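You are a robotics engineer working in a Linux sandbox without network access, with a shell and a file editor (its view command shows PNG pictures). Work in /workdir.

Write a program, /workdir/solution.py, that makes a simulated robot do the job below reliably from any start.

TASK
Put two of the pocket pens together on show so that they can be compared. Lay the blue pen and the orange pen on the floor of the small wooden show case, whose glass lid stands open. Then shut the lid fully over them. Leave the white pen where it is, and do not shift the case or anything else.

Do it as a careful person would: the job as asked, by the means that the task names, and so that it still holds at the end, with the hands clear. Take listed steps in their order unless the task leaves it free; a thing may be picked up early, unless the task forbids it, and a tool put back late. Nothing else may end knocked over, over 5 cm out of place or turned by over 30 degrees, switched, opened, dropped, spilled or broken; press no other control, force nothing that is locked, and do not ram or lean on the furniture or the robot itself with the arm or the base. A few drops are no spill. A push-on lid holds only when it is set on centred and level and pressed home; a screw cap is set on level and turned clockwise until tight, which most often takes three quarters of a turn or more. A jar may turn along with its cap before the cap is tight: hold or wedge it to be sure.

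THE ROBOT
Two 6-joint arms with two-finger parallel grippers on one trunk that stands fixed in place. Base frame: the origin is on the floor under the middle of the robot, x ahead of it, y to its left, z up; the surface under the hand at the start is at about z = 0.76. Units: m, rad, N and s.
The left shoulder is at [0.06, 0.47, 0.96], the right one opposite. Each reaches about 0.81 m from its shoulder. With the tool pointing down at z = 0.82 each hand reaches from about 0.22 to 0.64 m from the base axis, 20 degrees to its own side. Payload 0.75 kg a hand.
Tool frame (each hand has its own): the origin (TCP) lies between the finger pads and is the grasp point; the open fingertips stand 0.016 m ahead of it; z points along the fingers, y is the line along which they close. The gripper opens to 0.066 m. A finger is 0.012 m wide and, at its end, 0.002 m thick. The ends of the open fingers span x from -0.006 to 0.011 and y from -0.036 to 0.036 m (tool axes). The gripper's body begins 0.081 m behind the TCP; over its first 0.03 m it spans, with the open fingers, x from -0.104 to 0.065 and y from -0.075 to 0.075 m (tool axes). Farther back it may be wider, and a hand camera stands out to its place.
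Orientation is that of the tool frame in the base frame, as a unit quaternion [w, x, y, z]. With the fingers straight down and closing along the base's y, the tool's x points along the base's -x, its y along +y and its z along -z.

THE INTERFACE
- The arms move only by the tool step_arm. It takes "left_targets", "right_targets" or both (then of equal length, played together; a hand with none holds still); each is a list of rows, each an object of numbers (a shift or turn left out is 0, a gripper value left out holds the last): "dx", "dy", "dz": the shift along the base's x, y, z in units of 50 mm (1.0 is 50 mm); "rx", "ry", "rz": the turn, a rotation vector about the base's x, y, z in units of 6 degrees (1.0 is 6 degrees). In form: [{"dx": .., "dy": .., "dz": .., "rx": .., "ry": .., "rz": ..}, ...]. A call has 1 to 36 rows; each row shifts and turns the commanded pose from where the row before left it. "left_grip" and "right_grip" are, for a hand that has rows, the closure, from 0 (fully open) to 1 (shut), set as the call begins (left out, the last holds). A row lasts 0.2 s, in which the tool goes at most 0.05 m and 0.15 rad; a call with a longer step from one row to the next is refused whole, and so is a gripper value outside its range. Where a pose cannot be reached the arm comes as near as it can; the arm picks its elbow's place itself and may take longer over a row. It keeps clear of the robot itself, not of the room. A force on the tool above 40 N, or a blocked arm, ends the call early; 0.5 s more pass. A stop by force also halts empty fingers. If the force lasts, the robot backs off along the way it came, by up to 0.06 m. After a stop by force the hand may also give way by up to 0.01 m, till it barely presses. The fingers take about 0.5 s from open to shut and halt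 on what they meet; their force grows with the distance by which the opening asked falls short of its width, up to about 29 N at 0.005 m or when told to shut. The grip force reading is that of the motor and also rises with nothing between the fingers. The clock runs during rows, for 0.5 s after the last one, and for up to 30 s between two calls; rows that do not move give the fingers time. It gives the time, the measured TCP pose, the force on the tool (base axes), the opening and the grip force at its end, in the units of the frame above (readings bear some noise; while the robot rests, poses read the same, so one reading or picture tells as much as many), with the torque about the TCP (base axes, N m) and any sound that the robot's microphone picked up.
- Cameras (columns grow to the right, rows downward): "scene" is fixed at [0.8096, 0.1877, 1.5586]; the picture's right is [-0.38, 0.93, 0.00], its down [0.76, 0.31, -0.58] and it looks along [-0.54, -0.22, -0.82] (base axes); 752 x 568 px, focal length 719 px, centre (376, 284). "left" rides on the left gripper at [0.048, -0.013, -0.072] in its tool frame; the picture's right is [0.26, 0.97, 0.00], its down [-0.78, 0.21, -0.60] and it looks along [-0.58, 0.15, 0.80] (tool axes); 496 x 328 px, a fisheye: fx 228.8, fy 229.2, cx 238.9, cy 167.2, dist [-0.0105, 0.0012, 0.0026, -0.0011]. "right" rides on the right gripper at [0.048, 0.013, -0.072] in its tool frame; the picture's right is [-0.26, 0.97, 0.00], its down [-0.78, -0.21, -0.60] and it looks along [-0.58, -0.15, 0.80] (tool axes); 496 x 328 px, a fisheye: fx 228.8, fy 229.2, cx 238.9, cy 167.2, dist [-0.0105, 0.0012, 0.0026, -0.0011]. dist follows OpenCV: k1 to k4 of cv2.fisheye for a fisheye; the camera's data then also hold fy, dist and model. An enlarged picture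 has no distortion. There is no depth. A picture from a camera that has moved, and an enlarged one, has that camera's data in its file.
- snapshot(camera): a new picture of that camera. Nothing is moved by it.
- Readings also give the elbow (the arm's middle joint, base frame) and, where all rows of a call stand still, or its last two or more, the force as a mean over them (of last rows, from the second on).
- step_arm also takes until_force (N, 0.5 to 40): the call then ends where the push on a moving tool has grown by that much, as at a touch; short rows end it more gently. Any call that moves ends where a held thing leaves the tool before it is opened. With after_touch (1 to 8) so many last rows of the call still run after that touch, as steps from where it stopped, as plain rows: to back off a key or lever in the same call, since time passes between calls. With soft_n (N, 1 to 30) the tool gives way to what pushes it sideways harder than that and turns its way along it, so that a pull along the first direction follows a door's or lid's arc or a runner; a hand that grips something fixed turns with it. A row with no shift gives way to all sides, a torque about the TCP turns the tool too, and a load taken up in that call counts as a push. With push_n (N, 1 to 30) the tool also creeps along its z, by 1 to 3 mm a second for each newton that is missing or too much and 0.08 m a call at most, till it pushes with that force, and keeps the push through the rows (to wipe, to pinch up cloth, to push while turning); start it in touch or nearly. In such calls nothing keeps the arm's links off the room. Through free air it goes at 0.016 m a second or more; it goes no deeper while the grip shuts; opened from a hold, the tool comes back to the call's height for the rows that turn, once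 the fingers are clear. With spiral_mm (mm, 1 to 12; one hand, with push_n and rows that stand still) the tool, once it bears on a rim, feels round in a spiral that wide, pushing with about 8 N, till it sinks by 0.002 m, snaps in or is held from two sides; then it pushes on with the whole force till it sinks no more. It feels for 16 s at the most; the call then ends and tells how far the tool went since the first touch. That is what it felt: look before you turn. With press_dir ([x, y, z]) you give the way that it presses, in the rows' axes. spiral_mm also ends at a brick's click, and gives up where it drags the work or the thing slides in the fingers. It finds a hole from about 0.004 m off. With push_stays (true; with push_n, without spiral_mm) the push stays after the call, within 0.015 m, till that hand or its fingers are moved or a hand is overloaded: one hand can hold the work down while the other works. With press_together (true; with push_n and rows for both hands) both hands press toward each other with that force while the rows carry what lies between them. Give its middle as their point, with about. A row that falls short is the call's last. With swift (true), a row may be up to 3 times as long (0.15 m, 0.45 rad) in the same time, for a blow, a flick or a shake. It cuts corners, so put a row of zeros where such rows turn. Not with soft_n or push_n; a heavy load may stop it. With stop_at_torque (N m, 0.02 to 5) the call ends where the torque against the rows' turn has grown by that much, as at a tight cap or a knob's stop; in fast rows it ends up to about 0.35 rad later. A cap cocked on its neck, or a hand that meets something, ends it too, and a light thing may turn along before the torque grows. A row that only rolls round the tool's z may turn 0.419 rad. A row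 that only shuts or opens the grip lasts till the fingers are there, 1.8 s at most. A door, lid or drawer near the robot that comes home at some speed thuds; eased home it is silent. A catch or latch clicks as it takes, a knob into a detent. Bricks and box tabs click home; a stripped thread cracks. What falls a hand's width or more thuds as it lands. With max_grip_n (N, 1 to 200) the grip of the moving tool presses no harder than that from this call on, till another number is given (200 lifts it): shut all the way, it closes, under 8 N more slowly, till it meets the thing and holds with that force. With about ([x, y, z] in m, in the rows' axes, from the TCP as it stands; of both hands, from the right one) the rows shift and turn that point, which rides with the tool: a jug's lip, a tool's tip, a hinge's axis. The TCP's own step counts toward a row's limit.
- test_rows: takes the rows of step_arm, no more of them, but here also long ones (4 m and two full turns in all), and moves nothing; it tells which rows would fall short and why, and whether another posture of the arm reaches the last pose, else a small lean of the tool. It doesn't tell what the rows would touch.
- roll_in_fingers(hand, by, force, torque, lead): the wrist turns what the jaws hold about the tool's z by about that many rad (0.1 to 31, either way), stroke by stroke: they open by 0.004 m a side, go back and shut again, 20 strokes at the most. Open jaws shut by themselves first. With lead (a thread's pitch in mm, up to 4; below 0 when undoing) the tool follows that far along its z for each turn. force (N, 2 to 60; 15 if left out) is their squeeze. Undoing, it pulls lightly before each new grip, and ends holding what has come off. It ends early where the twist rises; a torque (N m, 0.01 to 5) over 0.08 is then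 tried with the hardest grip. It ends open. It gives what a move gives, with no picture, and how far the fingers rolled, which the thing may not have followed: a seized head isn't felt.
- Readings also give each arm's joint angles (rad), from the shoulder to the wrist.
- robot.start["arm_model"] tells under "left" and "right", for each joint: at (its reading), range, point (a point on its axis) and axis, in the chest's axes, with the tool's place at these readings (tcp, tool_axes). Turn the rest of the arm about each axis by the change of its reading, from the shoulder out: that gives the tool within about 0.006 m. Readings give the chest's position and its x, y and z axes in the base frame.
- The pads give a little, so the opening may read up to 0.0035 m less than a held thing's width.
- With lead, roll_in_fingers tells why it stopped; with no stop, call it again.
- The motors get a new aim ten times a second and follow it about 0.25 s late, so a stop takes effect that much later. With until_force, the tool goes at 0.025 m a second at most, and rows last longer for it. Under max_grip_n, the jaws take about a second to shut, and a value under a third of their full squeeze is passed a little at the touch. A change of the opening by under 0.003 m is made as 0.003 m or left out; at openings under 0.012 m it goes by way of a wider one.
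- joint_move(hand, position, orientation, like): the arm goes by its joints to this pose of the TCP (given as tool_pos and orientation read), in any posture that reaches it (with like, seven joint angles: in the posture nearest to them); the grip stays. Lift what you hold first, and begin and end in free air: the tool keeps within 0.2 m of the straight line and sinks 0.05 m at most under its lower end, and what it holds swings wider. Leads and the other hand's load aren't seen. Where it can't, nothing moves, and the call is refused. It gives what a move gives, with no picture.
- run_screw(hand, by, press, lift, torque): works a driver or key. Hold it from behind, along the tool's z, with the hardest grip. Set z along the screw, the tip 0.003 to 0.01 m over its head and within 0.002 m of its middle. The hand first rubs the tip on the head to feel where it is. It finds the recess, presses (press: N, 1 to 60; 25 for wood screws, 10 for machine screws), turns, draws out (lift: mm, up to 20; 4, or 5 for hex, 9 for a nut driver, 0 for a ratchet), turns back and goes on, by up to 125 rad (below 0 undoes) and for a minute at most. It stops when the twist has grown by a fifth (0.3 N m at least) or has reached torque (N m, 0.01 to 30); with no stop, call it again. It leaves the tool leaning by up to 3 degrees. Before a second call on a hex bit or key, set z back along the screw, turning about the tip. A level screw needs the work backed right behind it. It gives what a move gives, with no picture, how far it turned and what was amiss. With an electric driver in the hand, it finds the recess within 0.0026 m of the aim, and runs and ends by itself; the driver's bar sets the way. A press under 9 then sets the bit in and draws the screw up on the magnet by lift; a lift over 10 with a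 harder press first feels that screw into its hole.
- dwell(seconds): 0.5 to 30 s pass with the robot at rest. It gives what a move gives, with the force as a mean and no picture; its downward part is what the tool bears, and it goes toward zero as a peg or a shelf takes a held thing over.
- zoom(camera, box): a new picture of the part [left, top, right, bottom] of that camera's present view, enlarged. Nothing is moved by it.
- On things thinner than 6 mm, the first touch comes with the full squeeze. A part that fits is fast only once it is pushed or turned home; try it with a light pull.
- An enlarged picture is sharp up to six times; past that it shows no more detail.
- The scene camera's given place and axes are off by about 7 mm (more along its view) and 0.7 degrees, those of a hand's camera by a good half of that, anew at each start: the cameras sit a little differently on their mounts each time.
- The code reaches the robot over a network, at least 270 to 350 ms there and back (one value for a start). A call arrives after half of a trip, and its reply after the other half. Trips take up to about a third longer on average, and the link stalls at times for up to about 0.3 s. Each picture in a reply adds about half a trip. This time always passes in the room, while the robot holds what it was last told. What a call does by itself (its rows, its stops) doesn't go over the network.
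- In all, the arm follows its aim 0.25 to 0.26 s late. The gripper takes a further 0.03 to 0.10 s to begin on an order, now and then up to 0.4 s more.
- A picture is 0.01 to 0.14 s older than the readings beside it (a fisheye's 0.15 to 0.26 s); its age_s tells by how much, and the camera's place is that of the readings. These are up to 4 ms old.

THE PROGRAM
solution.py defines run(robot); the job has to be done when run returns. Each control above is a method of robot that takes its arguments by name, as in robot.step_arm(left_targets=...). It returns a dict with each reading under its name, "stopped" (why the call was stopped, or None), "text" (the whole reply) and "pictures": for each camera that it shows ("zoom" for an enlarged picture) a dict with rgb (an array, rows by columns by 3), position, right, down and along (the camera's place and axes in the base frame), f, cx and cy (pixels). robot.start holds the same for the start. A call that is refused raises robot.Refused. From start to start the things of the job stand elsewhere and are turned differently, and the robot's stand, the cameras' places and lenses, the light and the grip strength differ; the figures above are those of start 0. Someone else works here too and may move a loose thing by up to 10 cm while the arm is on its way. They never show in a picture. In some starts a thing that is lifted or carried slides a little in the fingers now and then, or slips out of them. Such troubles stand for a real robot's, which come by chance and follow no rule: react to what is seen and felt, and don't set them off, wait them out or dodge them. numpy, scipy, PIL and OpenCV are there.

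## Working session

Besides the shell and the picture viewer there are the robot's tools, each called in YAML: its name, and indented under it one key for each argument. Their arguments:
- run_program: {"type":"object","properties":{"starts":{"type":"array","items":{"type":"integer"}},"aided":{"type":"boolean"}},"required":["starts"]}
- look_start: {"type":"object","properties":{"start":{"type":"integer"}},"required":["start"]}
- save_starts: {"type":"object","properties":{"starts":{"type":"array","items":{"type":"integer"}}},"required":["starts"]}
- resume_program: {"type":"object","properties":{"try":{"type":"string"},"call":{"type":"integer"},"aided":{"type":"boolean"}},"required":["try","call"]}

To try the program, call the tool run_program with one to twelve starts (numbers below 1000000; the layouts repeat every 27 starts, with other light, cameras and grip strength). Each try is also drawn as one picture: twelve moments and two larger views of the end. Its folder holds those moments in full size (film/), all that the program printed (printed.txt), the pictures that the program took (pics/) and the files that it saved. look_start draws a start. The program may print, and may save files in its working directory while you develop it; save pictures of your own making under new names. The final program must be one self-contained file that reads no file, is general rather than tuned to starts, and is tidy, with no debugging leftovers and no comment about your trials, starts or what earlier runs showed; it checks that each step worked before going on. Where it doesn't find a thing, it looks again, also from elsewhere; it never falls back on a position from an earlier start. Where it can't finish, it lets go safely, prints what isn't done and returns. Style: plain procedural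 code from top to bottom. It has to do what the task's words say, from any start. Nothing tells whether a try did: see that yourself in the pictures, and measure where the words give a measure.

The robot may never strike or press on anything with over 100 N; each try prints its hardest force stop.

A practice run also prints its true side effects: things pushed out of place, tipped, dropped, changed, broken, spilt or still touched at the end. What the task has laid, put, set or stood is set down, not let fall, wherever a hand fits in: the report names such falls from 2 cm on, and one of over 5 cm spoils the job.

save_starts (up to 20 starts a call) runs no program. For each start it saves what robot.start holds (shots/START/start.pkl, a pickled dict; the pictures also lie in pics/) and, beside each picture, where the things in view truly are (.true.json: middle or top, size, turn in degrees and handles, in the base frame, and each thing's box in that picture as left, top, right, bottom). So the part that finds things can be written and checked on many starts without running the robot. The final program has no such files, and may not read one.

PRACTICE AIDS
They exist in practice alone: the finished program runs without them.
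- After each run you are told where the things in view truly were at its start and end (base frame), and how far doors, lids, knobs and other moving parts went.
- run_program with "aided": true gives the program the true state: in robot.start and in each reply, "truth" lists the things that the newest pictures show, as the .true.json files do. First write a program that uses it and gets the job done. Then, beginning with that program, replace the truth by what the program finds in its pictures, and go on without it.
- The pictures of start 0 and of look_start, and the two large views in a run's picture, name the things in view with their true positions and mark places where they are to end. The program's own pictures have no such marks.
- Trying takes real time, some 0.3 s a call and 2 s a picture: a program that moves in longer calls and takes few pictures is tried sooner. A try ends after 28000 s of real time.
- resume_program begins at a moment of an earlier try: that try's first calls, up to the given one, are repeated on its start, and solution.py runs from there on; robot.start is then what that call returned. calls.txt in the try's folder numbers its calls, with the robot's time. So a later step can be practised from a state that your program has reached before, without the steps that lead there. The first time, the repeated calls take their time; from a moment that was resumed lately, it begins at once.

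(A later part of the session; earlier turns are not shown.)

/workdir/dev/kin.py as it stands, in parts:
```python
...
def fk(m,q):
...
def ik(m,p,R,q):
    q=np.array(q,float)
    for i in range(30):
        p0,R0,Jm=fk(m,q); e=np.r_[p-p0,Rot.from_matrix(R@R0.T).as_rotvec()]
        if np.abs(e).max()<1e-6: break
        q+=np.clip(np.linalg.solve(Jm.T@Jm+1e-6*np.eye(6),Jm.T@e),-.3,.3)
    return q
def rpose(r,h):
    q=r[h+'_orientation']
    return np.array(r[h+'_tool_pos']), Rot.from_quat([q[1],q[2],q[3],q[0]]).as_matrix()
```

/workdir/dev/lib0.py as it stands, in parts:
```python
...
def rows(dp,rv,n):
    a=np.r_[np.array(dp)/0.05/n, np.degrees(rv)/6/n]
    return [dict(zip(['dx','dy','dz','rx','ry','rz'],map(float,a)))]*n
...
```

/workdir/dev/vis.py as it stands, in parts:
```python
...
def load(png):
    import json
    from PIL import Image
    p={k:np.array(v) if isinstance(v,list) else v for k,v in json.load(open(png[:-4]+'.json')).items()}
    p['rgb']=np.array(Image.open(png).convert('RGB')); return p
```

View /workdir/dev/m1.png

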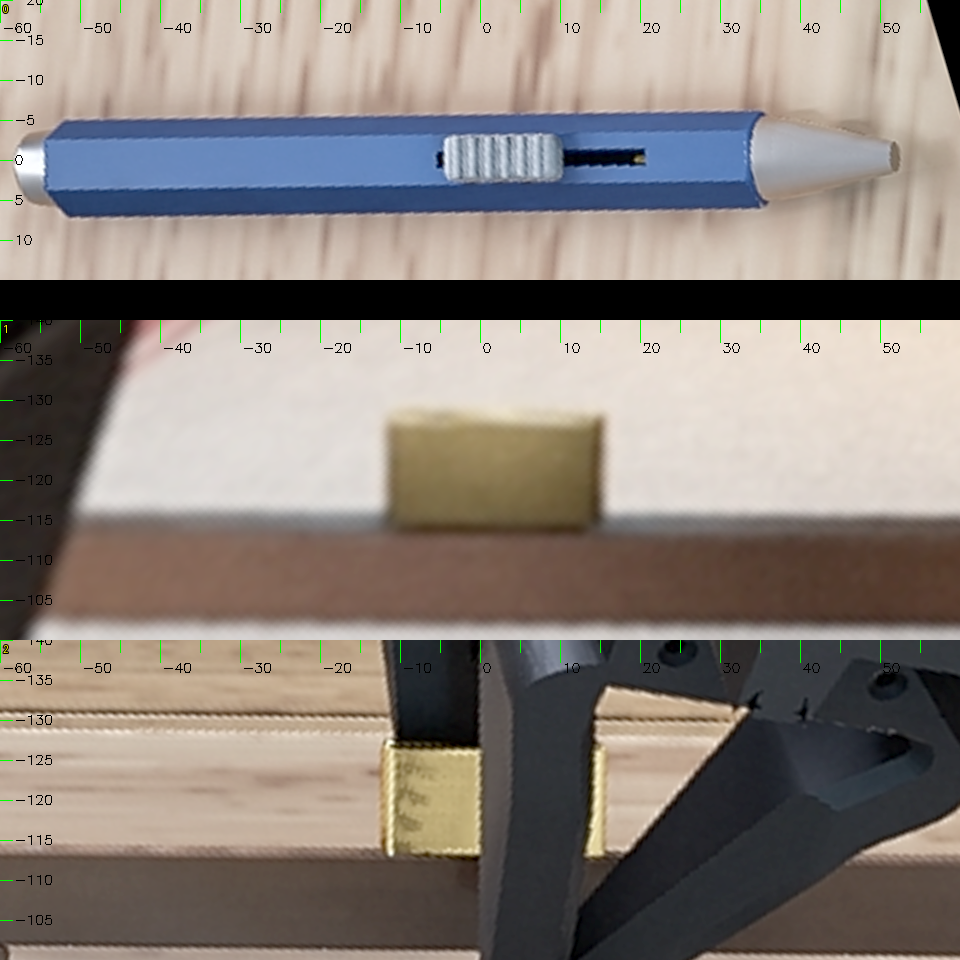

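```bash
cd /workdir; ls; ls dev runs; cat dev/vis.py
```

```text
dev
pics
runs
shots
solution.py
start0
dev:
an1.py
an2.py
kin.py
lib0.py
m1.png
m2.png
m3.png
mont.py
plot.py
summ.py
t1.py
t2.py
t3.py
t4.py
t5.py
t6.py
vis.py

runs:
003_start0
004_start0
005_start2
005_start29
import numpy as np, cv2
from scipy.spatial.transform import Rotation as Rot
from scipy.ndimage import map_coordinates
TABLE=0.76
G=dict(hx=.056,hy=.0732,top=.0233,L0=.0018,L1=.1135,t0=.0014,t1=.008,ly=.073,fw=.011,ix=.0477,iy=.065,itop=.0236,fl=.0056)
FG=dict(x0=0.0028,w0=.0046,t0=.004,z0=.0165,wa=.0131,wb=.020,t1=.020,y1=.0046,dz=0.)
def rot(v): return Rot.from_rotvec(v).as_matrix()
def rz(a): return rot([0,0,a])
def unit(v): return v/np.linalg.norm(v,axis=-1,keepdims=True)
def cam_axes(pic): return np.c_[pic['right'],pic['down'],pic['along']]
def pixels(pic,Pc):
    if pic.get('model')=='fisheye':
        r=np.maximum(np.hypot(Pc[...,0],Pc[...,1]),1e-9); a=np.arctan2(r,Pc[...,2]); k=pic['dist']; a2=np.minimum(a,1.4)**2
        s=a*(1+a2*(k[0]+a2*(k[1]+a2*(k[2]+a2*k[3]))))/r
    else: s=1/np.maximum(Pc[...,2],1e-4)
    return np.stack([pic['cx']+pic['f']*s*Pc[...,0],pic['cy']+pic.get('fy',pic['f'])*s*Pc[...,1]],-1)
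def sample(img,uv):
    return map_coordinates(img,[uv[...,1],uv[...,0]],order=1,mode='nearest')
def lid_frame(angle):
    c,s=np.cos(angle),np.sin(angle)
    return np.array([.057,0,.026]),np.array([[-c,0,s],[0,-1,0],[s,0,c]]).T
def box(lo,hi,o=np.zeros(3),A=np.eye(3)):
    lo,hi=np.array(lo),np.array(hi); return o+A@(lo+hi)/2,A,(hi-lo)/2
def lid_boxes(angle,G=G):
    L0,L1,ly,fw=G['L0'],G['L1'],G['ly'],G['fw']
    return [box([a0,b0,G['t0']],[a1,b1,G['t1']],*lid_frame(angle)) for a0,a1,b0,b1 in [(L0,L0+fw,-ly,ly),(L1-fw,L1,-ly,ly),(L0,L1,-ly,-ly+fw),(L0,L1,ly-fw,ly)]]
def body_box(G=G): return [box([-G['hx'],-G['hy'],0],[G['hx'],G['hy'],G['top']])]
def wall_boxes(G=G):
    x,y,X,Y,z,Z=G['ix'],G['iy'],G['hx'],G['hy'],G['fl'],G['itop']
    return [box([-X,-Y,z],[-x,Y,Z]),box([x,-Y,z],[X,Y,Z]),box([-X,-Y,z],[X,-y,Z]),box([-X,y,z],[X,Y,Z])]
def hits(boxes,eye,P):
    out=np.zeros(len(P),bool)
    for c,A,h in boxes:
        e=(eye-c)@A; d=(P-eye)@A; d[np.abs(d)<1e-9]=1e-9
        t0,t1=(-h-e)/d,(h-e)/d
        out|=np.minimum(t0,t1).max(1)<np.maximum(t0,t1).min(1)
    return out
def outline(boxes,eye,others=(),step=.004):
    P,D,K=[],[],[]
    for n,(c,A,h) in enumerate(boxes):
        e=(eye-c)@A
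        for k in range(3):
            i,j=(k+1)%3,(k+2)%3
            for si in(-1,1):
                for sj in(-1,1):
                    if (si*e[i]>h[i])==(sj*e[j]>h[j]) or h[k]<.02: continue
                    p=np.zeros((int(2*h[k]/step),3)); p[:,k]=np.linspace(-h[k]+.005,h[k]-.005,len(p)); p[:,i]=si*h[i]; p[:,j]=sj*h[j]
                    d=unit(np.cross(np.eye(3)[k],p-e)); d*=np.sign(d[:,i]*si+d[:,j]*sj)[:,None]
                    P.append(c+p@A.T); D.append(d@A.T); K.append(np.c_[np.full(len(p),n),p/h])
    P,D,K=np.vstack(P),np.vstack(D),np.vstack(K); every=boxes+list(others)
    free=~hits(every,eye,P+.002*D)&~hits(every,eye,P+.005*D)
    return P[free],D[free],K[free]
def case_edges(eye,angle,G=G):
    lid=lid_boxes(angle,G)
    P,D,K=outline(body_box(G)+lid,eye); k=(P[:,0]>-.055)&(P[:,2]>.001)
    Q,E,L=outline(wall_boxes(G),eye,lid); j=(np.abs(Q[:,0])<G['ix']+1e-4)&(np.abs(Q[:,1])<G['iy']+1e-4); L[:,0]+=5
    return np.r_[P[k],Q[j]],np.r_[D[k],E[j]],np.r_[np.zeros(k.sum(),int),np.ones(j.sum(),int)],np.r_[K[k],L[j]]
def finger_edges(eye,opening,F=FG):
    P,D=[],[]
    for s in(-1,1):
        y=opening/2; z=F['z0']
        c=np.array([[F['wa'],y+F['t1'],z-.04],[F['w0'],y+F['t0'],z],[F['w0'],y,z],[-F['w0'],y,z+F['dz']],[-F['wb'],y+F['y1'],z-.04]])*[1,s,1]+[F['x0'],0,0]
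        for a,b,n in[(0,1,14),(2,3,5),(3,4,10)]:
            p=c[a]+np.linspace(.15 if a==2 else .06,.85 if a==2 else .94,n)[:,None]*(c[b]-c[a]); d=unit(np.cross(c[b]-c[a],p-eye))
            P.append(p); D.append(d*np.sign(((p-[0,s*(y+.005),-.01])*d).sum(1))[:,None])
    P,D=np.vstack(P),np.vstack(D)
    return P,D,np.zeros(len(P),int),None
def finger_points(opening,side):
    return np.array([[x,side*(opening/2+y),.016-z] for z,w,t in[(0,.005,.002),(.02,.012,.012),(.04,.019,.021),(.062,.029,.029),(.075,.027,.029),(.095,.022,.027)] for x in np.linspace(-w,w,5) for y in np.linspace(0,t,4)])
def valid_mask(pic,mount=None,opening=None):
    h,w=pic['rgb'].shape[:2]; m=np.ones((h,w),np.uint8)
    if mount is not None:
        C,c=mount
        for side in(-1,1):
            F=finger_points(opening,side)
            for i in range(5):
                uv=pixels(pic,(F[20*i:20*i+40]-c)@C)
                cv2.fillConvexPoly(m,cv2.convexHull(np.round(uv).astype(np.int32)),0)
        m=cv2.erode(m,np.ones((9,9),np.uint8))
    if pic.get('model')=='fisheye':
        v,u=np.mgrid[:h,:w]; m[np.hypot(u-pic['cx'],v-pic['cy'])>1.03*pic['f']]=0
    m[:2]=m[-2:]=0; m[:,:2]=m[:,-2:]=0
    return m.astype(np.float32)
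def wood_colour(pic,mask,C,c):
    g=np.linspace(-1,1,25); P=np.stack(np.meshgrid(g*.09,g*.22,[0]),-1).reshape(-1,3)
    P=P[(np.abs(P[:,1])>.09)|(P[:,0]<-.06)]
    uv=pixels(pic,(P-c)@C); uv=np.round(uv[sample(mask,uv)>.99]).astype(int)
    col=pic['rgb'][uv[:,1],uv[:,0]].astype(float) if len(uv)>30 else pic['rgb'][mask>0].astype(float)
    lum=col.sum(1); lo,hi=np.percentile(lum,[45,85])
    return col[(lum>=lo)&(lum<=hi)].mean(0)
def case_images(pic,wood):
    rel=cv2.GaussianBlur(pic['rgb'].astype(np.float32),(0,0),.6)/wood.astype(np.float32)
    felt=np.clip(1.3*(.5*np.sqrt(rel[...,2])-np.sqrt(rel[...,0])),-.5,0)+.5
    return [np.clip(rel[...,1:].min(2),0,1.),felt]
def read(images,kind,uv):
    out=np.zeros(uv.shape[:-1])
    for k,img in enumerate(images): out[kind==k]=sample(img,uv[kind==k])
    return out
def find_edges(images,kind,mask,uv,n,reach):
    s=np.arange(-reach-2,reach+2.01,.5); line=uv[:,None]+s[:,None]*n[:,None]
    v=read(images,kind,line); m=sample(mask,line)>.99; g=(v[:,6:]-v[:,:-6]); s=s[3:-3]; i=np.arange(len(uv))
    k=np.clip((g*np.exp(-.25*(s/reach)**2)*(v[:,:-6]<.6)*m[:,6:]*m[:,:-6]).argmax(1),1,len(s)-2)
    k=np.clip(k+np.stack([g[i,k-1],g[i,k],g[i,k+1]]).argmax(0)-1,1,len(s)-2)
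    a,b,c=g[i,k-1],g[i,k],g[i,k+1]
    off=s[k]+.5*np.clip(.5*(a-c)/np.minimum(a-2*b+c,-1e-6),-1,1)
    seen=sample(mask,uv-2*n)*sample(mask,uv+2*n)>.99
    return off,seen&(b>.1),seen
def shift_search(pic,images,mask,edges,C,c,shifts,depth):
    P,D,kind,_=edges(c); Q=P[:,None]+shifts-c
    a,b=pixels(pic,(Q+depth*D[:,None])@C),pixels(pic,(Q-depth*D[:,None])@C); w=sample(mask,a)*sample(mask,b)
    sc=(w*np.clip(read(images,kind,a)-read(images,kind,b),-.3,.5)).sum(0)/(w.sum(0)+.15*len(P))
    return sc.max(),shifts[sc.argmax()]
def refine(pic,images,mask,edges,C,c,C0,c0,sigma,reaches):
    prior=1/np.array(sigma)**2
    for reach in reaches:
        P,D,kind,K=edges(c); uv=pixels(pic,(P-c)@C); n=unit(pixels(pic,(P+1e-4*D-c)@C)-uv)
        off,ok,seen=find_edges(images,kind,mask,uv,n,reach)
        Jm=np.stack([((pixels(pic,(P@rot(d[3:]).T+d[:3]-c)@C)-uv)*n).sum(1)/1e-5 for d in 1e-5*np.eye(6)],1)
        Rn=C0@C.T; x0=np.r_[c0-Rn@c,Rot.from_matrix(Rn).as_rotvec()]; x=np.zeros(6)
        for s in (reach,reach/2,max(1.2,reach/3)):
            w=ok/(1+((off-Jm@x)/s)**2)**2/9
            H=(Jm.T*w)@Jm+np.diag(prior); x=np.linalg.solve(H,(Jm.T*w)@off-prior*x0)
        Rx=rot(x[3:]); C,c=Rx.T@C,Rx.T@(c-x[:3])
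    res=off-Jm@x; good=ok&(np.abs(res)<1.5)
    return dict(C=C,c=c,good=good.sum(),seen=seen.sum(),rms=np.sqrt((res[good]**2).mean()) if good.any() else 9,uv=uv,n=n,off=off,ok=ok,g=good,sn=seen,K=K,res=res,J=Jm,H=H)
def grid(*axes): return np.stack(np.meshgrid(*axes,indexing='ij'),-1).reshape(-1,len(axes))
def fit_fingers(pic,C,c,opening,F=FG):
    lum=cv2.GaussianBlur(pic['rgb'].astype(np.float32).max(2),(0,0),.6); img=[np.clip(lum/np.percentile(lum[:200,100:400],70),0,1)]
    mask=valid_mask(pic); edges=lambda e:finger_edges(e,opening,F); g=np.arange(-.012,.0121,.0015)
    sc,T=shift_search(pic,img,mask,edges,C,c,grid(g,g,g),.0012)
    return refine(pic,img,mask,edges,C,c-T,C,c,[.005]*3+[.004]*3,[5,4,3,3])
def fit_case(pic,mask,C,c,angle,span=.03,G=G):
    images=case_images(pic,wood_colour(pic,mask,C,c)); edges=lambda e:case_edges(e,angle,G); g=np.arange(-span,span+1e-6,.003); best=(-9,)
    for yaw in np.radians([-4,0,4]):
        sc,T=shift_search(pic,images,mask,edges,rz(yaw)@C,rz(yaw)@c,grid(g,g,[0]),.003)
        if sc>best[0]: best=(sc,rz(yaw)@C,rz(yaw)@c-T)
    _,C,c=best; scale=pic['f']/np.linalg.norm(c)
    f=refine(pic,images,mask,edges,C,c,C,c,[.012]*3+[.05]*3,[max(2.5,r*scale) for r in[.008,.008,.006,.004,.003,.002,.002]]); f['score']=best[0]
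    return f
def draw(pic,f,s=2):
    im=cv2.resize(pic['rgb'],None,fx=s,fy=s,interpolation=cv2.INTER_CUBIC)
    for p,g,sn in zip(f['uv'],f['g'],f['sn']):
        cv2.circle(im,tuple(np.round(((p+.5)*s-.5)*8).astype(int).tolist()),8,(0,255,0) if g else (255,0,0) if sn else (0,120,255),-1,cv2.LINE_AA,3)
    return im
def load(png):
    import json
    from PIL import Image
    p={k:np.array(v) if isinstance(v,list) else v for k,v in json.load(open(png[:-4]+'.json')).items()}
    p['rgb']=np.array(Image.open(png).convert('RGB')); return p
```

```bash
cd /workdir; cat dev/kin.py; cat dev/lib0.py; cat solution.py | head -150; cat dev/mont.py
```

```text
import numpy as np
from scipy.spatial.transform import Rotation as Rot
J=[0,1,3,4,5,6]
def fk(m,q):
    R=np.eye(3); t=np.array([0,0,0.96]); ax=[];pt=[]
    for k,j in enumerate(J):
        a=np.array(m['axis'][j]); a=a/np.linalg.norm(a); p=np.array(m['point'][j])
        ax.append(R@a); pt.append(R@p+t)
        Rj=Rot.from_rotvec(a*(q[k]-m['at'][j])).as_matrix()
        t=t+R@(p-Rj@p); R=R@Rj
    p=R@np.array(m['tcp'])+t; Rt=R@Rot.from_matrix(np.array(m['tool_axes']).T).as_matrix()
    ax=np.array(ax); pt=np.array(pt)
    return p,Rt,np.r_[np.cross(ax,p-pt).T,ax.T]
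def ik(m,p,R,q):
    q=np.array(q,float)
    for i in range(30):
        p0,R0,Jm=fk(m,q); e=np.r_[p-p0,Rot.from_matrix(R@R0.T).as_rotvec()]
        if np.abs(e).max()<1e-6: break
        q+=np.clip(np.linalg.solve(Jm.T@Jm+1e-6*np.eye(6),Jm.T@e),-.3,.3)
    return q
def rpose(r,h):
    q=r[h+'_orientation']
    return np.array(r[h+'_tool_pos']), Rot.from_quat([q[1],q[2],q[3],q[0]]).as_matrix()
import numpy as np, pickle, time
from scipy.spatial.transform import Rotation as Rot
S={}
def pose(h):
    r=S['r']; q=r[h+'_orientation']
    return np.array(r[h+'_tool_pos']), Rot.from_quat([q[1],q[2],q[3],q[0]]).as_matrix()
def rows(dp,rv,n):
    a=np.r_[np.array(dp)/0.05/n, np.degrees(rv)/6/n]
    return [dict(zip(['dx','dy','dz','rx','ry','rz'],map(float,a)))]*n
def ori(psi,al=0,be=0):
    R0=np.diag([-1.,1,-1])
    return Rot.from_euler('z',psi,degrees=True).as_matrix()@Rot.from_euler('x',be,degrees=True).as_matrix()@Rot.from_euler('y',-al,degrees=True).as_matrix()@R0
def go(h,p,R=None,v=0.025,it=1,**kw):
    robot=S['robot']
    for k in range(it):
        p0,R0=pose(h)
        rv=Rot.from_matrix(R@R0.T).as_rotvec() if R is not None else np.zeros(3)
        dp=np.array(p)-p0
        n=int(max(1,np.ceil(np.linalg.norm(dp)/v),np.ceil(np.linalg.norm(rv)/0.12)))
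        S['r']=robot.step_arm(**{h+'_targets':rows(dp,rv,min(n,35))+[{'dx':0.}]},**kw)
        if S['r']['stopped']: print('STOP',S['r']['stopped']); break
    return S['r']
def tr(n,r=None):
    for t in (r or S['r']).get('truth',[]):
        if t['name']==n: return t
def show(h,tag=''):
    r=S['r']; print(tag,r['t'],r[h+'_tool_pos'],r[h+'_orientation'],'F',r[h+'_contact_force'],'q',r[h+'_joint angles'],r[h+'_opening'],r[h+'_grasp_force'])
def proj(c,P):
    d=np.array(P)-c['position']; return np.array([c['cx']+c['f']*(d@c['right'])/(d@c['along']),c['cy']+c['f']*(d@c['down'])/(d@c['along'])])
def zoom_at(P,w):
    c=S['robot'].start['pictures']['scene']; u,v=proj(c,P)
    b=[int(max(0,u-w)),int(max(0,v-w*.75)),int(min(752,u+w)),int(min(568,v+w*.75))]
    return S['robot'].zoom(camera='scene',box=b)
LOG=[]
def snap(h,tag=''):
    z=S['robot'].snapshot(camera=h)
    LOG.append(dict(tag=tag,h=h,pic=z['pictures'][h],r={k:v for k,v in S['r'].items() if k!='pictures'},truth=z.get('truth')))
    pickle.dump(LOG,open('log.pkl','wb'))
    return z
import numpy as np, pickle, time
from scipy.spatial.transform import Rotation as Rot
S={}
def pose(h):
    r=S['r']; q=r[h+'_orientation']
    return np.array(r[h+'_tool_pos']), Rot.from_quat([q[1],q[2],q[3],q[0]]).as_matrix()
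def rows(dp,rv,n):
    a=np.r_[np.array(dp)/0.05/n, np.degrees(rv)/6/n]
    return [dict(zip(['dx','dy','dz','rx','ry','rz'],map(float,a)))]*n
def ori(psi,al=0,be=0):
    R0=np.diag([-1.,1,-1])
    return Rot.from_euler('z',psi,degrees=True).as_matrix()@Rot.from_euler('x',be,degrees=True).as_matrix()@Rot.from_euler('y',-al,degrees=True).as_matrix()@R0
def go(h,p,R=None,v=0.025,it=1,**kw):
    robot=S['robot']
    for k in range(it):
        p0,R0=pose(h)
        rv=Rot.from_matrix(R@R0.T).as_rotvec() if R is not None else np.zeros(3)
        dp=np.array(p)-p0
        n=int(max(1,np.ceil(np.linalg.norm(dp)/v),np.ceil(np.linalg.norm(rv)/0.12)))
        S['r']=robot.step_arm(**{h+'_targets':rows(dp,rv,min(n,35))+[{'dx':0.}]},**kw)
        if S['r']['stopped']: print('STOP',S['r']['stopped']); break
    return S['r']
def tr(n,r=None):
    for t in (r or S['r']).get('truth',[]):
        if t['name']==n: return t
def show(h,tag=''):
    r=S['r']; print(tag,r['t'],r[h+'_tool_pos'],r[h+'_orientation'],'F',r[h+'_contact_force'],'q',r[h+'_joint angles'],r[h+'_opening'],r[h+'_grasp_force'])
def proj(c,P):
    d=np.array(P)-c['position']; return np.array([c['cx']+c['f']*(d@c['right'])/(d@c['along']),c['cy']+c['f']*(d@c['down'])/(d@c['along'])])
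def zoom_at(P,w):
    c=S['robot'].start['pictures']['scene']; u,v=proj(c,P)
    b=[int(max(0,u-w)),int(max(0,v-w*.75)),int(min(752,u+w)),int(min(568,v+w*.75))]
    return S['robot'].zoom(camera='scene',box=b)
LOG=[]
def snap(h,tag=''):
    z=S['robot'].snapshot(camera=h)
    LOG.append(dict(tag=tag,h=h,pic=z['pictures'][h],r={k:v for k,v in S['r'].items() if k!='pictures'},truth=z.get('truth')))
    pickle.dump(LOG,open('log.pkl','wb'))
    return z
def run(robot):
    S['robot']=robot; S['r']=robot.start
    rng=np.random.default_rng(1)
    data=[]
    cmd={h:pose(h) for h in ['left','right']}
    def to(h,p,R,v=0.025,**kw):
        p0,R0=cmd[h]
        rv=Rot.from_matrix(R@R0.T).as_rotvec(); dp=np.array(p)-p0
        n=int(max(1,np.ceil(np.linalg.norm(dp)/v),np.ceil(np.linalg.norm(rv)/0.12)))
        S['r']=robot.step_arm(**{h+'_targets':rows(dp,rv,n)},**kw)
        cmd[h]=(np.array(p),R)
        if S['r']['stopped']: print('STOP',S['r']['stopped'])
        data.append(dict(h=h,p=np.array(p),R=R,r={k:v for k,v in S['r'].items() if k not in('pictures','truth')}))
    cx,cy,_=tr('show case')['centre']
    for h,s in [('right',1),('left',-1)]:
        o='left' if h=='right' else 'right'
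        to(o,[0.33,0.33*s,1.02],ori(0))
        to(h,[cx-0.05,cy-s*0.1,0.98],ori(90*s,15,-10*s),**{h+'_grip':0.8})
        for k in range(8):
            p=np.array([cx-0.05,cy-s*0.02,0.89])+rng.uniform(-1,1,3)*[0.02,0.03,0.05]
            R=ori(90*s+rng.uniform(-15,15),rng.uniform(12,22),-s*rng.uniform(10,20))
            to(h,p,R); snap(h)
            if k<3:
                for j in range(2):
                    d=rng.normal(size=3); d*=0.004/np.linalg.norm(d)
                    for i in range(4): p=p+d; to(h,p,R)
                    for i in range(4): p=p-d; to(h,p,R)
                    to(h,p,R)
        to(h,[cx-0.05,cy-s*0.1,0.98],ori(90*s,15,-10*s))
        for k in range(10):
            p=np.array([0.40,-s*0.21,0.86])+rng.uniform(-1,1,3)*[0.08,0.03,0.03]
            R=ori(s*rng.uniform(-30,100),15,0)
            to(h,p,R)
            for i in range(2):
                p=p-[0,0,0.015]; to(h,p,R,v=0.005)
            p=p+[0,0,0.02]; to(h,p,R,v=0.005)
        to(h,[0.33,-0.33*s,1.02],ori(0))
    pickle.dump((robot.start['arm_model'],data),open('data.pkl','wb'))
import sys,numpy as np
from PIL import Image,ImageDraw
def mont(files,out,cols,scale=1.0,labels=None):
    ims=[Image.open(f).convert('RGB') if isinstance(f,str) else Image.fromarray(f) for f in files]
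    ims=[i.resize((int(i.width*scale),int(i.height*scale)),Image.LANCZOS) for i in ims]
    w=max(i.width for i in ims);h=max(i.height for i in ims)
    rows=(len(ims)+cols-1)//cols
    M=Image.new('RGB',(w*cols,h*rows))
    for k,i in enumerate(ims):
        M.paste(i,(k%cols*w,k//cols*h))
        l=labels[k] if labels else (files[k] if isinstance(files[k],str) else str(k))
        ImageDraw.Draw(M).text((k%cols*w+3,k//cols*h+3),str(l)[-40:],fill=(255,255,0),stroke_width=1,stroke_fill=(0,0,0))
    M.save(out)
if __name__=='__main__':
    mont(sys.argv[4:],sys.argv[1],int(sys.argv[2]),float(sys.argv[3]))
```

```bash
cd /workdir; ls shots/0 shots/0/pics; cat shots/0/pics/*scene.true.json | head -80; python3 dev/mont.py dev/m1.png 3 0.7 $(for i in 0 1 2 3 4 5 6 7 8; do ls shots/$i/pics/*scene.png; done)
```

```text
shots/0:
pics
start.pkl

shots/0/pics:
000_left.json
000_left.png
000_left.true.json
000_right.json
000_right.png
000_right.true.json
000_scene.json
000_scene.png
000_scene.true.json
{"time_s": 0.0, "things": [{"name": "blue slider pen", "centre": [0.48, 0.213, 0.765], "size": [0.108, 0.012, 0.011], "yaw": 6.0, "tilt": 0, "foot_top_z": [0.76, 0.771], "box": [497, 430, 520, 522]}, {"name": "show case floor", "top": [0.43, -0.06, 0.766], "size": [0.128, 0.094], "yaw": -90.0}, {"name": "orange slider pen", "centre": [0.464, -0.201, 0.765], "size": [0.108, 0.012, 0.011], "yaw": 125.0, "tilt": 0, "foot_top_z": [0.76, 0.771], "box": [152, 336, 239, 358]}, {"name": "show case lid", "centre": [0.501, -0.06, 0.843], "handles": [[0.512, -0.06, 0.905]], "moves": "turns", "axis": [0.0, 1.0, 0.0], "pivot": [0.487, -0.06, 0.786], "now": 100.0, "shut_open": [0.0, 100.0], "box": [203, 335, 342, 417]}, {"name": "orange pen thumb slider", "centre": [0.458, -0.192, 0.772], "handles":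 [[0.46, -0.194, 0.774]], "moves": "slides", "axis": [-0.57, 0.82, 0.0], "now": 0.0, "shut_open": [0.0, 0.008], "box": [196, 340, 205, 345]}, {"name": "show case", "centre": [0.43, -0.06, 0.773], "size": [0.146, 0.112, 0.026], "yaw": -90.0, "tilt": 0, "foot_top_z": [0.76, 0.786], "box": [235, 301, 378, 419]}, {"name": "white slider pen", "centre": [0.428, 0.18, 0.765], "size": [0.108, 0.012, 0.011], "yaw": 0.0, "tilt": 0, "foot_top_z": [0.76, 0.771], "box": [478, 386, 510, 467]}, {"name": "white pen thumb slider", "centre": [0.438, 0.18, 0.772], "handles": [[0.436, 0.18, 0.774]], "moves": "slides", "axis": [1.0, 0.0, 0.0], "now": 0.0, "shut_open": [0.0, 0.008], "box": [487, 423, 496, 442]}, {"name": "carabiner gate", "centre": [0.606, -0.38, 0.767], "handles": [[0.605, -0.386, 0.767]], "moves": "turns", "axis": [0.0, 0.0, 1.0], "pivot": [0.605, -0.363, 0.767], "now": -0.0, "shut_open": [0.0, 32.0], "box": [0, 387, 20, 396]}, {"name": "steel carabiner", "centre": [0.619, -0.379, 0.767], "size": [0.073, 0.037, 0.008], "yaw": -82.0, "tilt": 0, "foot_top_z": [0.763, 0.771], "box": [0, 393, 29, 414]}, {"name": "blue pen thumb slider", "centre": [0.49, 0.214, 0.772], "handles": [[0.488, 0.214, 0.774]], "moves": "slides", "axis": [0.99, 0.11, 0.0], "now": 0.0, "shut_open": [0.0, 0.008], "box": [504, 473, 511, 494]}, {"name": "capsule cap", "centre": [0.62, -0.447, 0.802], "size": [0.023, 0.023, 0.014], "yaw": -90.0, "tilt": 0, "foot_top_z": [0.795, 0.808]}, {"name": "pill capsule", "centre": [0.62, -0.447, 0.782], "size": [0.022, 0.022, 0.037], "yaw": -90.0, "tilt": 0, "foot_top_z": [0.764, 0.801]}, {"name": "felt tray", "centre": [0.665, -0.432, 0.768], "size": [0.205, 0.16, 0.016], "yaw": -90.0, "tilt": 0, "foot_top_z": [0.76, 0.776], "box": [0, 367, 51, 465]}]}
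```

View /workdir/dev/m1.png

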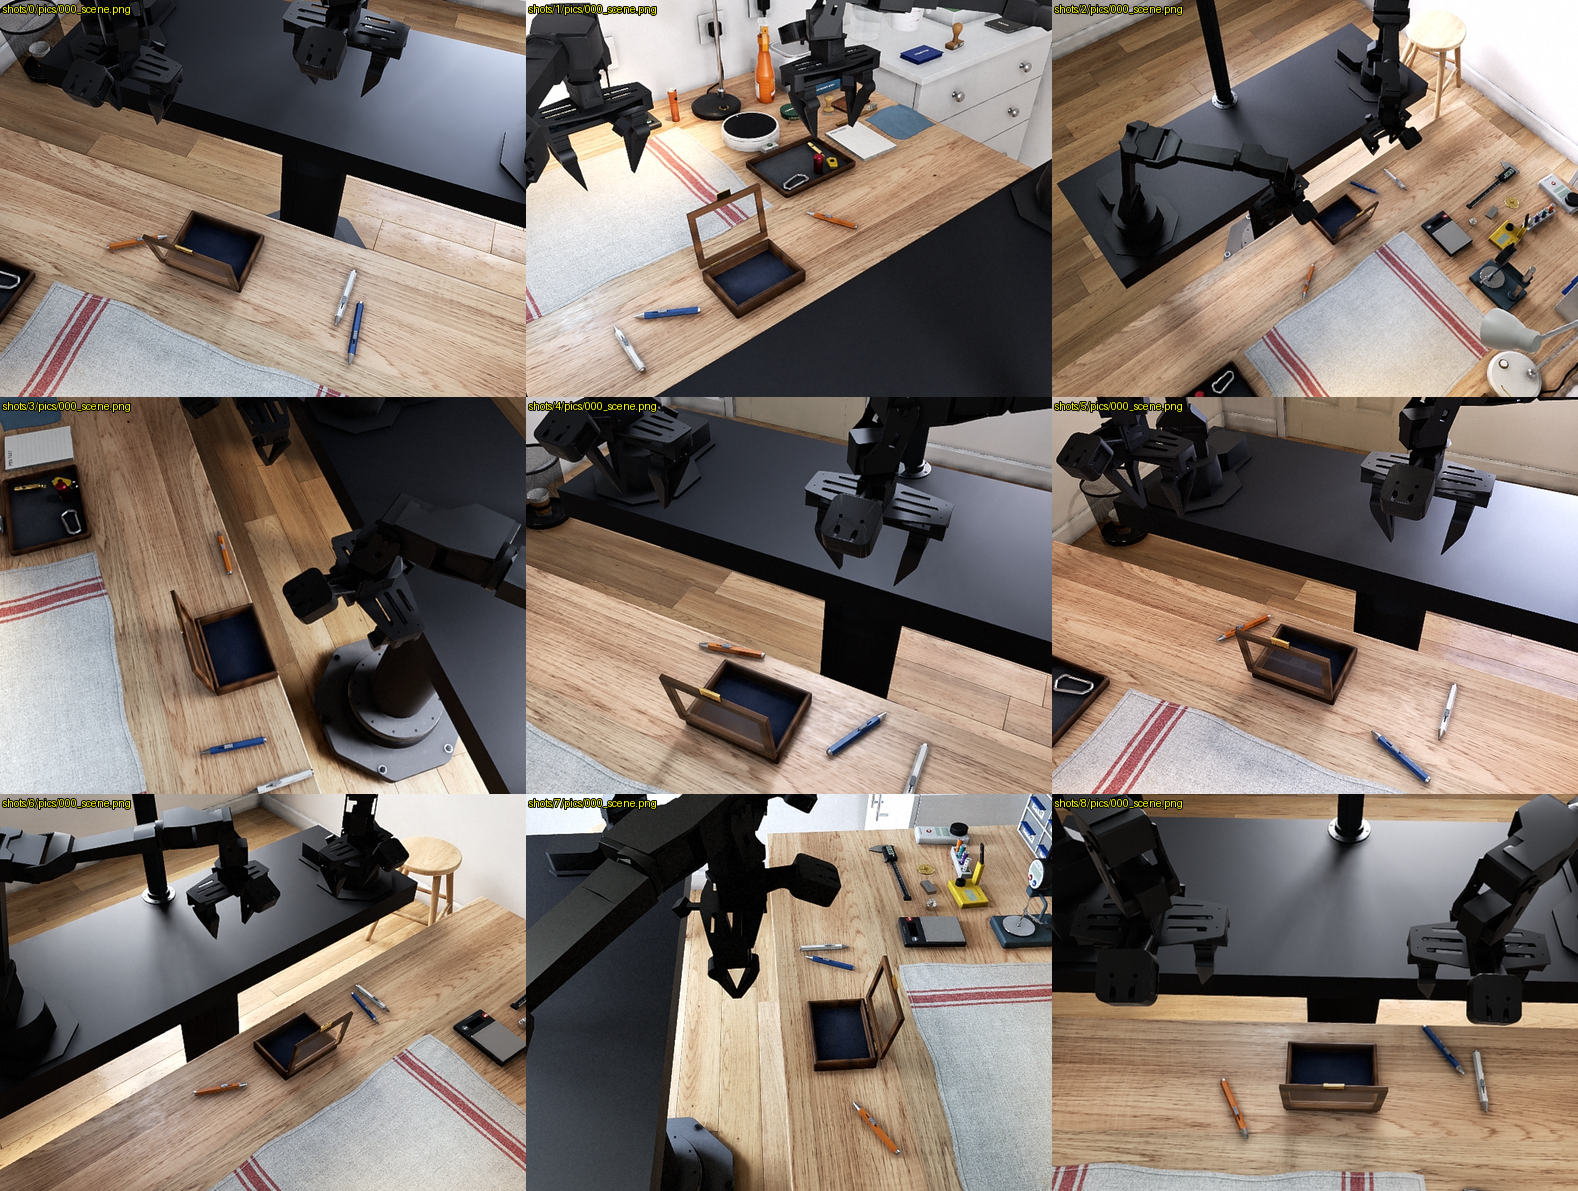

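```bash
cd /workdir; cat > dev/an3.py <<'E'
import pickle,numpy as np,sys
sys.path.insert(0,'dev')
from kin import *
np.set_printoptions(precision=1,suppress=True,linewidth=200)
for run in ['005_start2','005_start29']:
    M,data=pickle.load(open(f'runs/{run}/data.pkl','rb'))
    for h in ['right','left']:
        m=M[h]; prev=np.array(m['at'])[J]; rows=[]
        for d in data:
            q=np.array(d['r'][h+'_joint angles'])[J]
            if d['h']!=h: prev=q; continue
            pm,Rm=rpose(d['r'],h); p0,R0,_=fk(m,q)
            qc=ik(m,d['p']-(pm-p0),d['R']@Rm.T@R0,q)
            rows.append(np.r_[q-prev,qc-q]*1000); prev=q
        A=np.array(rows)
        print(run,h,len(A))
        for j in range(6):
            s=''
            for nm,k in [('big+',A[:,j]>30),('sm+',(A[:,j]>2)&(A[:,j]<=30)),('sm-',(A[:,j]<-2)&(A[:,j]>=-30)),('big-',A[:,j]<-30)]:
                e=A[k,6+j]; s+=f' {nm} n={k.sum():2d} '+(f'{np.median(e):6.1f}±{e.std():4.1f}' if k.any() else '     -     ')
            print('  j',j,s)
print(M['right'])
E
python3 dev/an3.py
```

```text
005_start2 right 106
  j 0  big+ n= 9   14.6± 4.5 sm+ n=24   12.8± 4.0 sm- n=30    6.8± 4.2 big- n= 8    6.1± 3.6
  j 1  big+ n= 7   10.6± 6.4 sm+ n=24   14.8± 5.9 sm- n=21  -20.4± 8.5 big- n= 9  -25.0±11.0
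  j 2  big+ n= 9    2.5± 9.8 sm+ n=45    1.3± 8.0 sm- n=34  -13.5± 8.2 big- n= 9  -10.9±13.3
  j 3  big+ n= 8  -19.6±11.0 sm+ n=22  -23.2±16.3 sm- n=28  -27.6±16.8 big- n= 9  -28.0±19.6
  j 4  big+ n=20    9.9±18.9 sm+ n=24   -1.1±11.7 sm- n=25  -11.9±13.1 big- n=26   -2.4±19.6
  j 5  big+ n=11   31.2±18.1 sm+ n=31   29.3±17.1 sm- n=25   26.3±14.7 big- n= 9   20.8±11.6
005_start2 left 106
  j 0  big+ n= 8   10.1± 4.5 sm+ n=25   11.5± 4.9 sm- n=22    5.7± 3.3 big- n= 9    4.3± 3.8
  j 1  big+ n=14   10.8± 7.6 sm+ n=18    8.7± 7.5 sm- n=23  -23.0±11.9 big- n= 9  -17.6± 7.3
  j 2  big+ n= 9    3.3± 9.1 sm+ n=41    4.2± 8.6 sm- n=30   -8.1± 8.3 big- n=11   -4.5± 8.6
  j 3  big+ n= 8  -22.1± 7.0 sm+ n=26  -29.5±15.1 sm- n=29  -33.3±16.0 big- n=12  -23.2±19.2
  j 4  big+ n=23   -0.1±13.7 sm+ n=23   -2.9± 9.7 sm- n=24  -11.7± 9.7 big- n=26   -0.5±13.0
  j 5  big+ n=11   21.7±21.1 sm+ n=32   35.2±16.7 sm- n=28   25.3±15.5 big- n= 8   11.8± 8.0
005_start29 right 106
  j 0  big+ n= 9   11.2± 4.3 sm+ n=22   10.9± 1.8 sm- n=28    4.6± 3.4 big- n= 8    1.9± 3.0
  j 1  big+ n= 7   14.7± 4.6 sm+ n=22   14.4±10.4 sm- n=19  -20.1±12.1 big- n= 9  -20.5±10.9
  j 2  big+ n= 9    1.0±10.7 sm+ n=41   -0.1± 9.0 sm- n=32  -14.5± 8.3 big- n= 9  -17.4±11.2
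  j 3  big+ n= 7  -13.3±11.1 sm+ n=20  -22.6±15.1 sm- n=29  -27.9±14.8 big- n= 9  -28.2±16.6
  j 4  big+ n=19   11.9±18.4 sm+ n=27   -3.5± 8.3 sm- n=24  -14.7±12.3 big- n=26   -2.4±19.5
  j 5  big+ n=11   29.4±15.0 sm+ n=35   26.3±14.1 sm- n=29   22.3±13.4 big- n= 9   15.5±12.1
005_start29 left 106
  j 0  big+ n= 8   11.7± 3.2 sm+ n=18   12.3± 2.4 sm- n=19    6.0± 2.0 big- n=10    4.3± 2.9
  j 1  big+ n=13   10.9± 8.3 sm+ n=20    3.7± 7.9 sm- n=20  -21.3±12.9 big- n= 9  -23.8± 7.5
  j 2  big+ n= 9    5.0±10.9 sm+ n=42   13.7±10.4 sm- n=31    1.0± 8.0 big- n=11   -1.9±10.4
  j 3  big+ n= 8  -21.7± 8.5 sm+ n=23  -32.0±15.1 sm- n=29  -41.4±16.1 big- n=12  -36.6±19.4
  j 4  big+ n=23   -3.2±16.4 sm+ n=24  -16.5± 7.1 sm- n=24  -24.0± 7.2 big- n=27  -11.5±15.2
  j 5  big+ n=12   38.2±20.3 sm+ n=31   46.2±17.2 sm- n=28   35.0±15.6 big- n= 8   13.4±10.3
{'at': [0.8971, 0.24243, 0.0, 1.26816, 0.0, 1.63886, 0.895], 'range': [[-3.05433, 3.05433], [-1.81514, 1.22173], [0.0, 0.0], [0.03491, 3.10669], [-3.05433, 3.05433], [-1.8326, 2.19911], [-3.05433, 3.05433]], 'point': [[0.06, -0.47, -0.048], [0.06, -0.47, 0.0], [0.06, -0.47, 0.0], [0.141, -0.3685, 0.2769], [0.2655, -0.2125, 0.289], [0.3278, -0.1345, 0.295], [0.3273, -0.1351, 0.1903]], 'axis': [[0.0, 0.0, 1.0], [-0.7815, 0.6239, 0.0], [0.0, 0.0, 0.0], [-0.7815, 0.6239, 0.0], [0.6228, 0.7801, 0.0602], [-0.7815, 0.6239, 0.0], [-0.0049, -0.0061, -1.0]], 'slides': [False, False, False, False, False, False, False], 'tcp': [0.3269, -0.1357, 0.0953], 'tool_axes': [[-1.0, -0.0013, 0.0041], [-0.0013, 1.0, -0.0061], [-0.0041, -0.0061, -1.0]]}
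```

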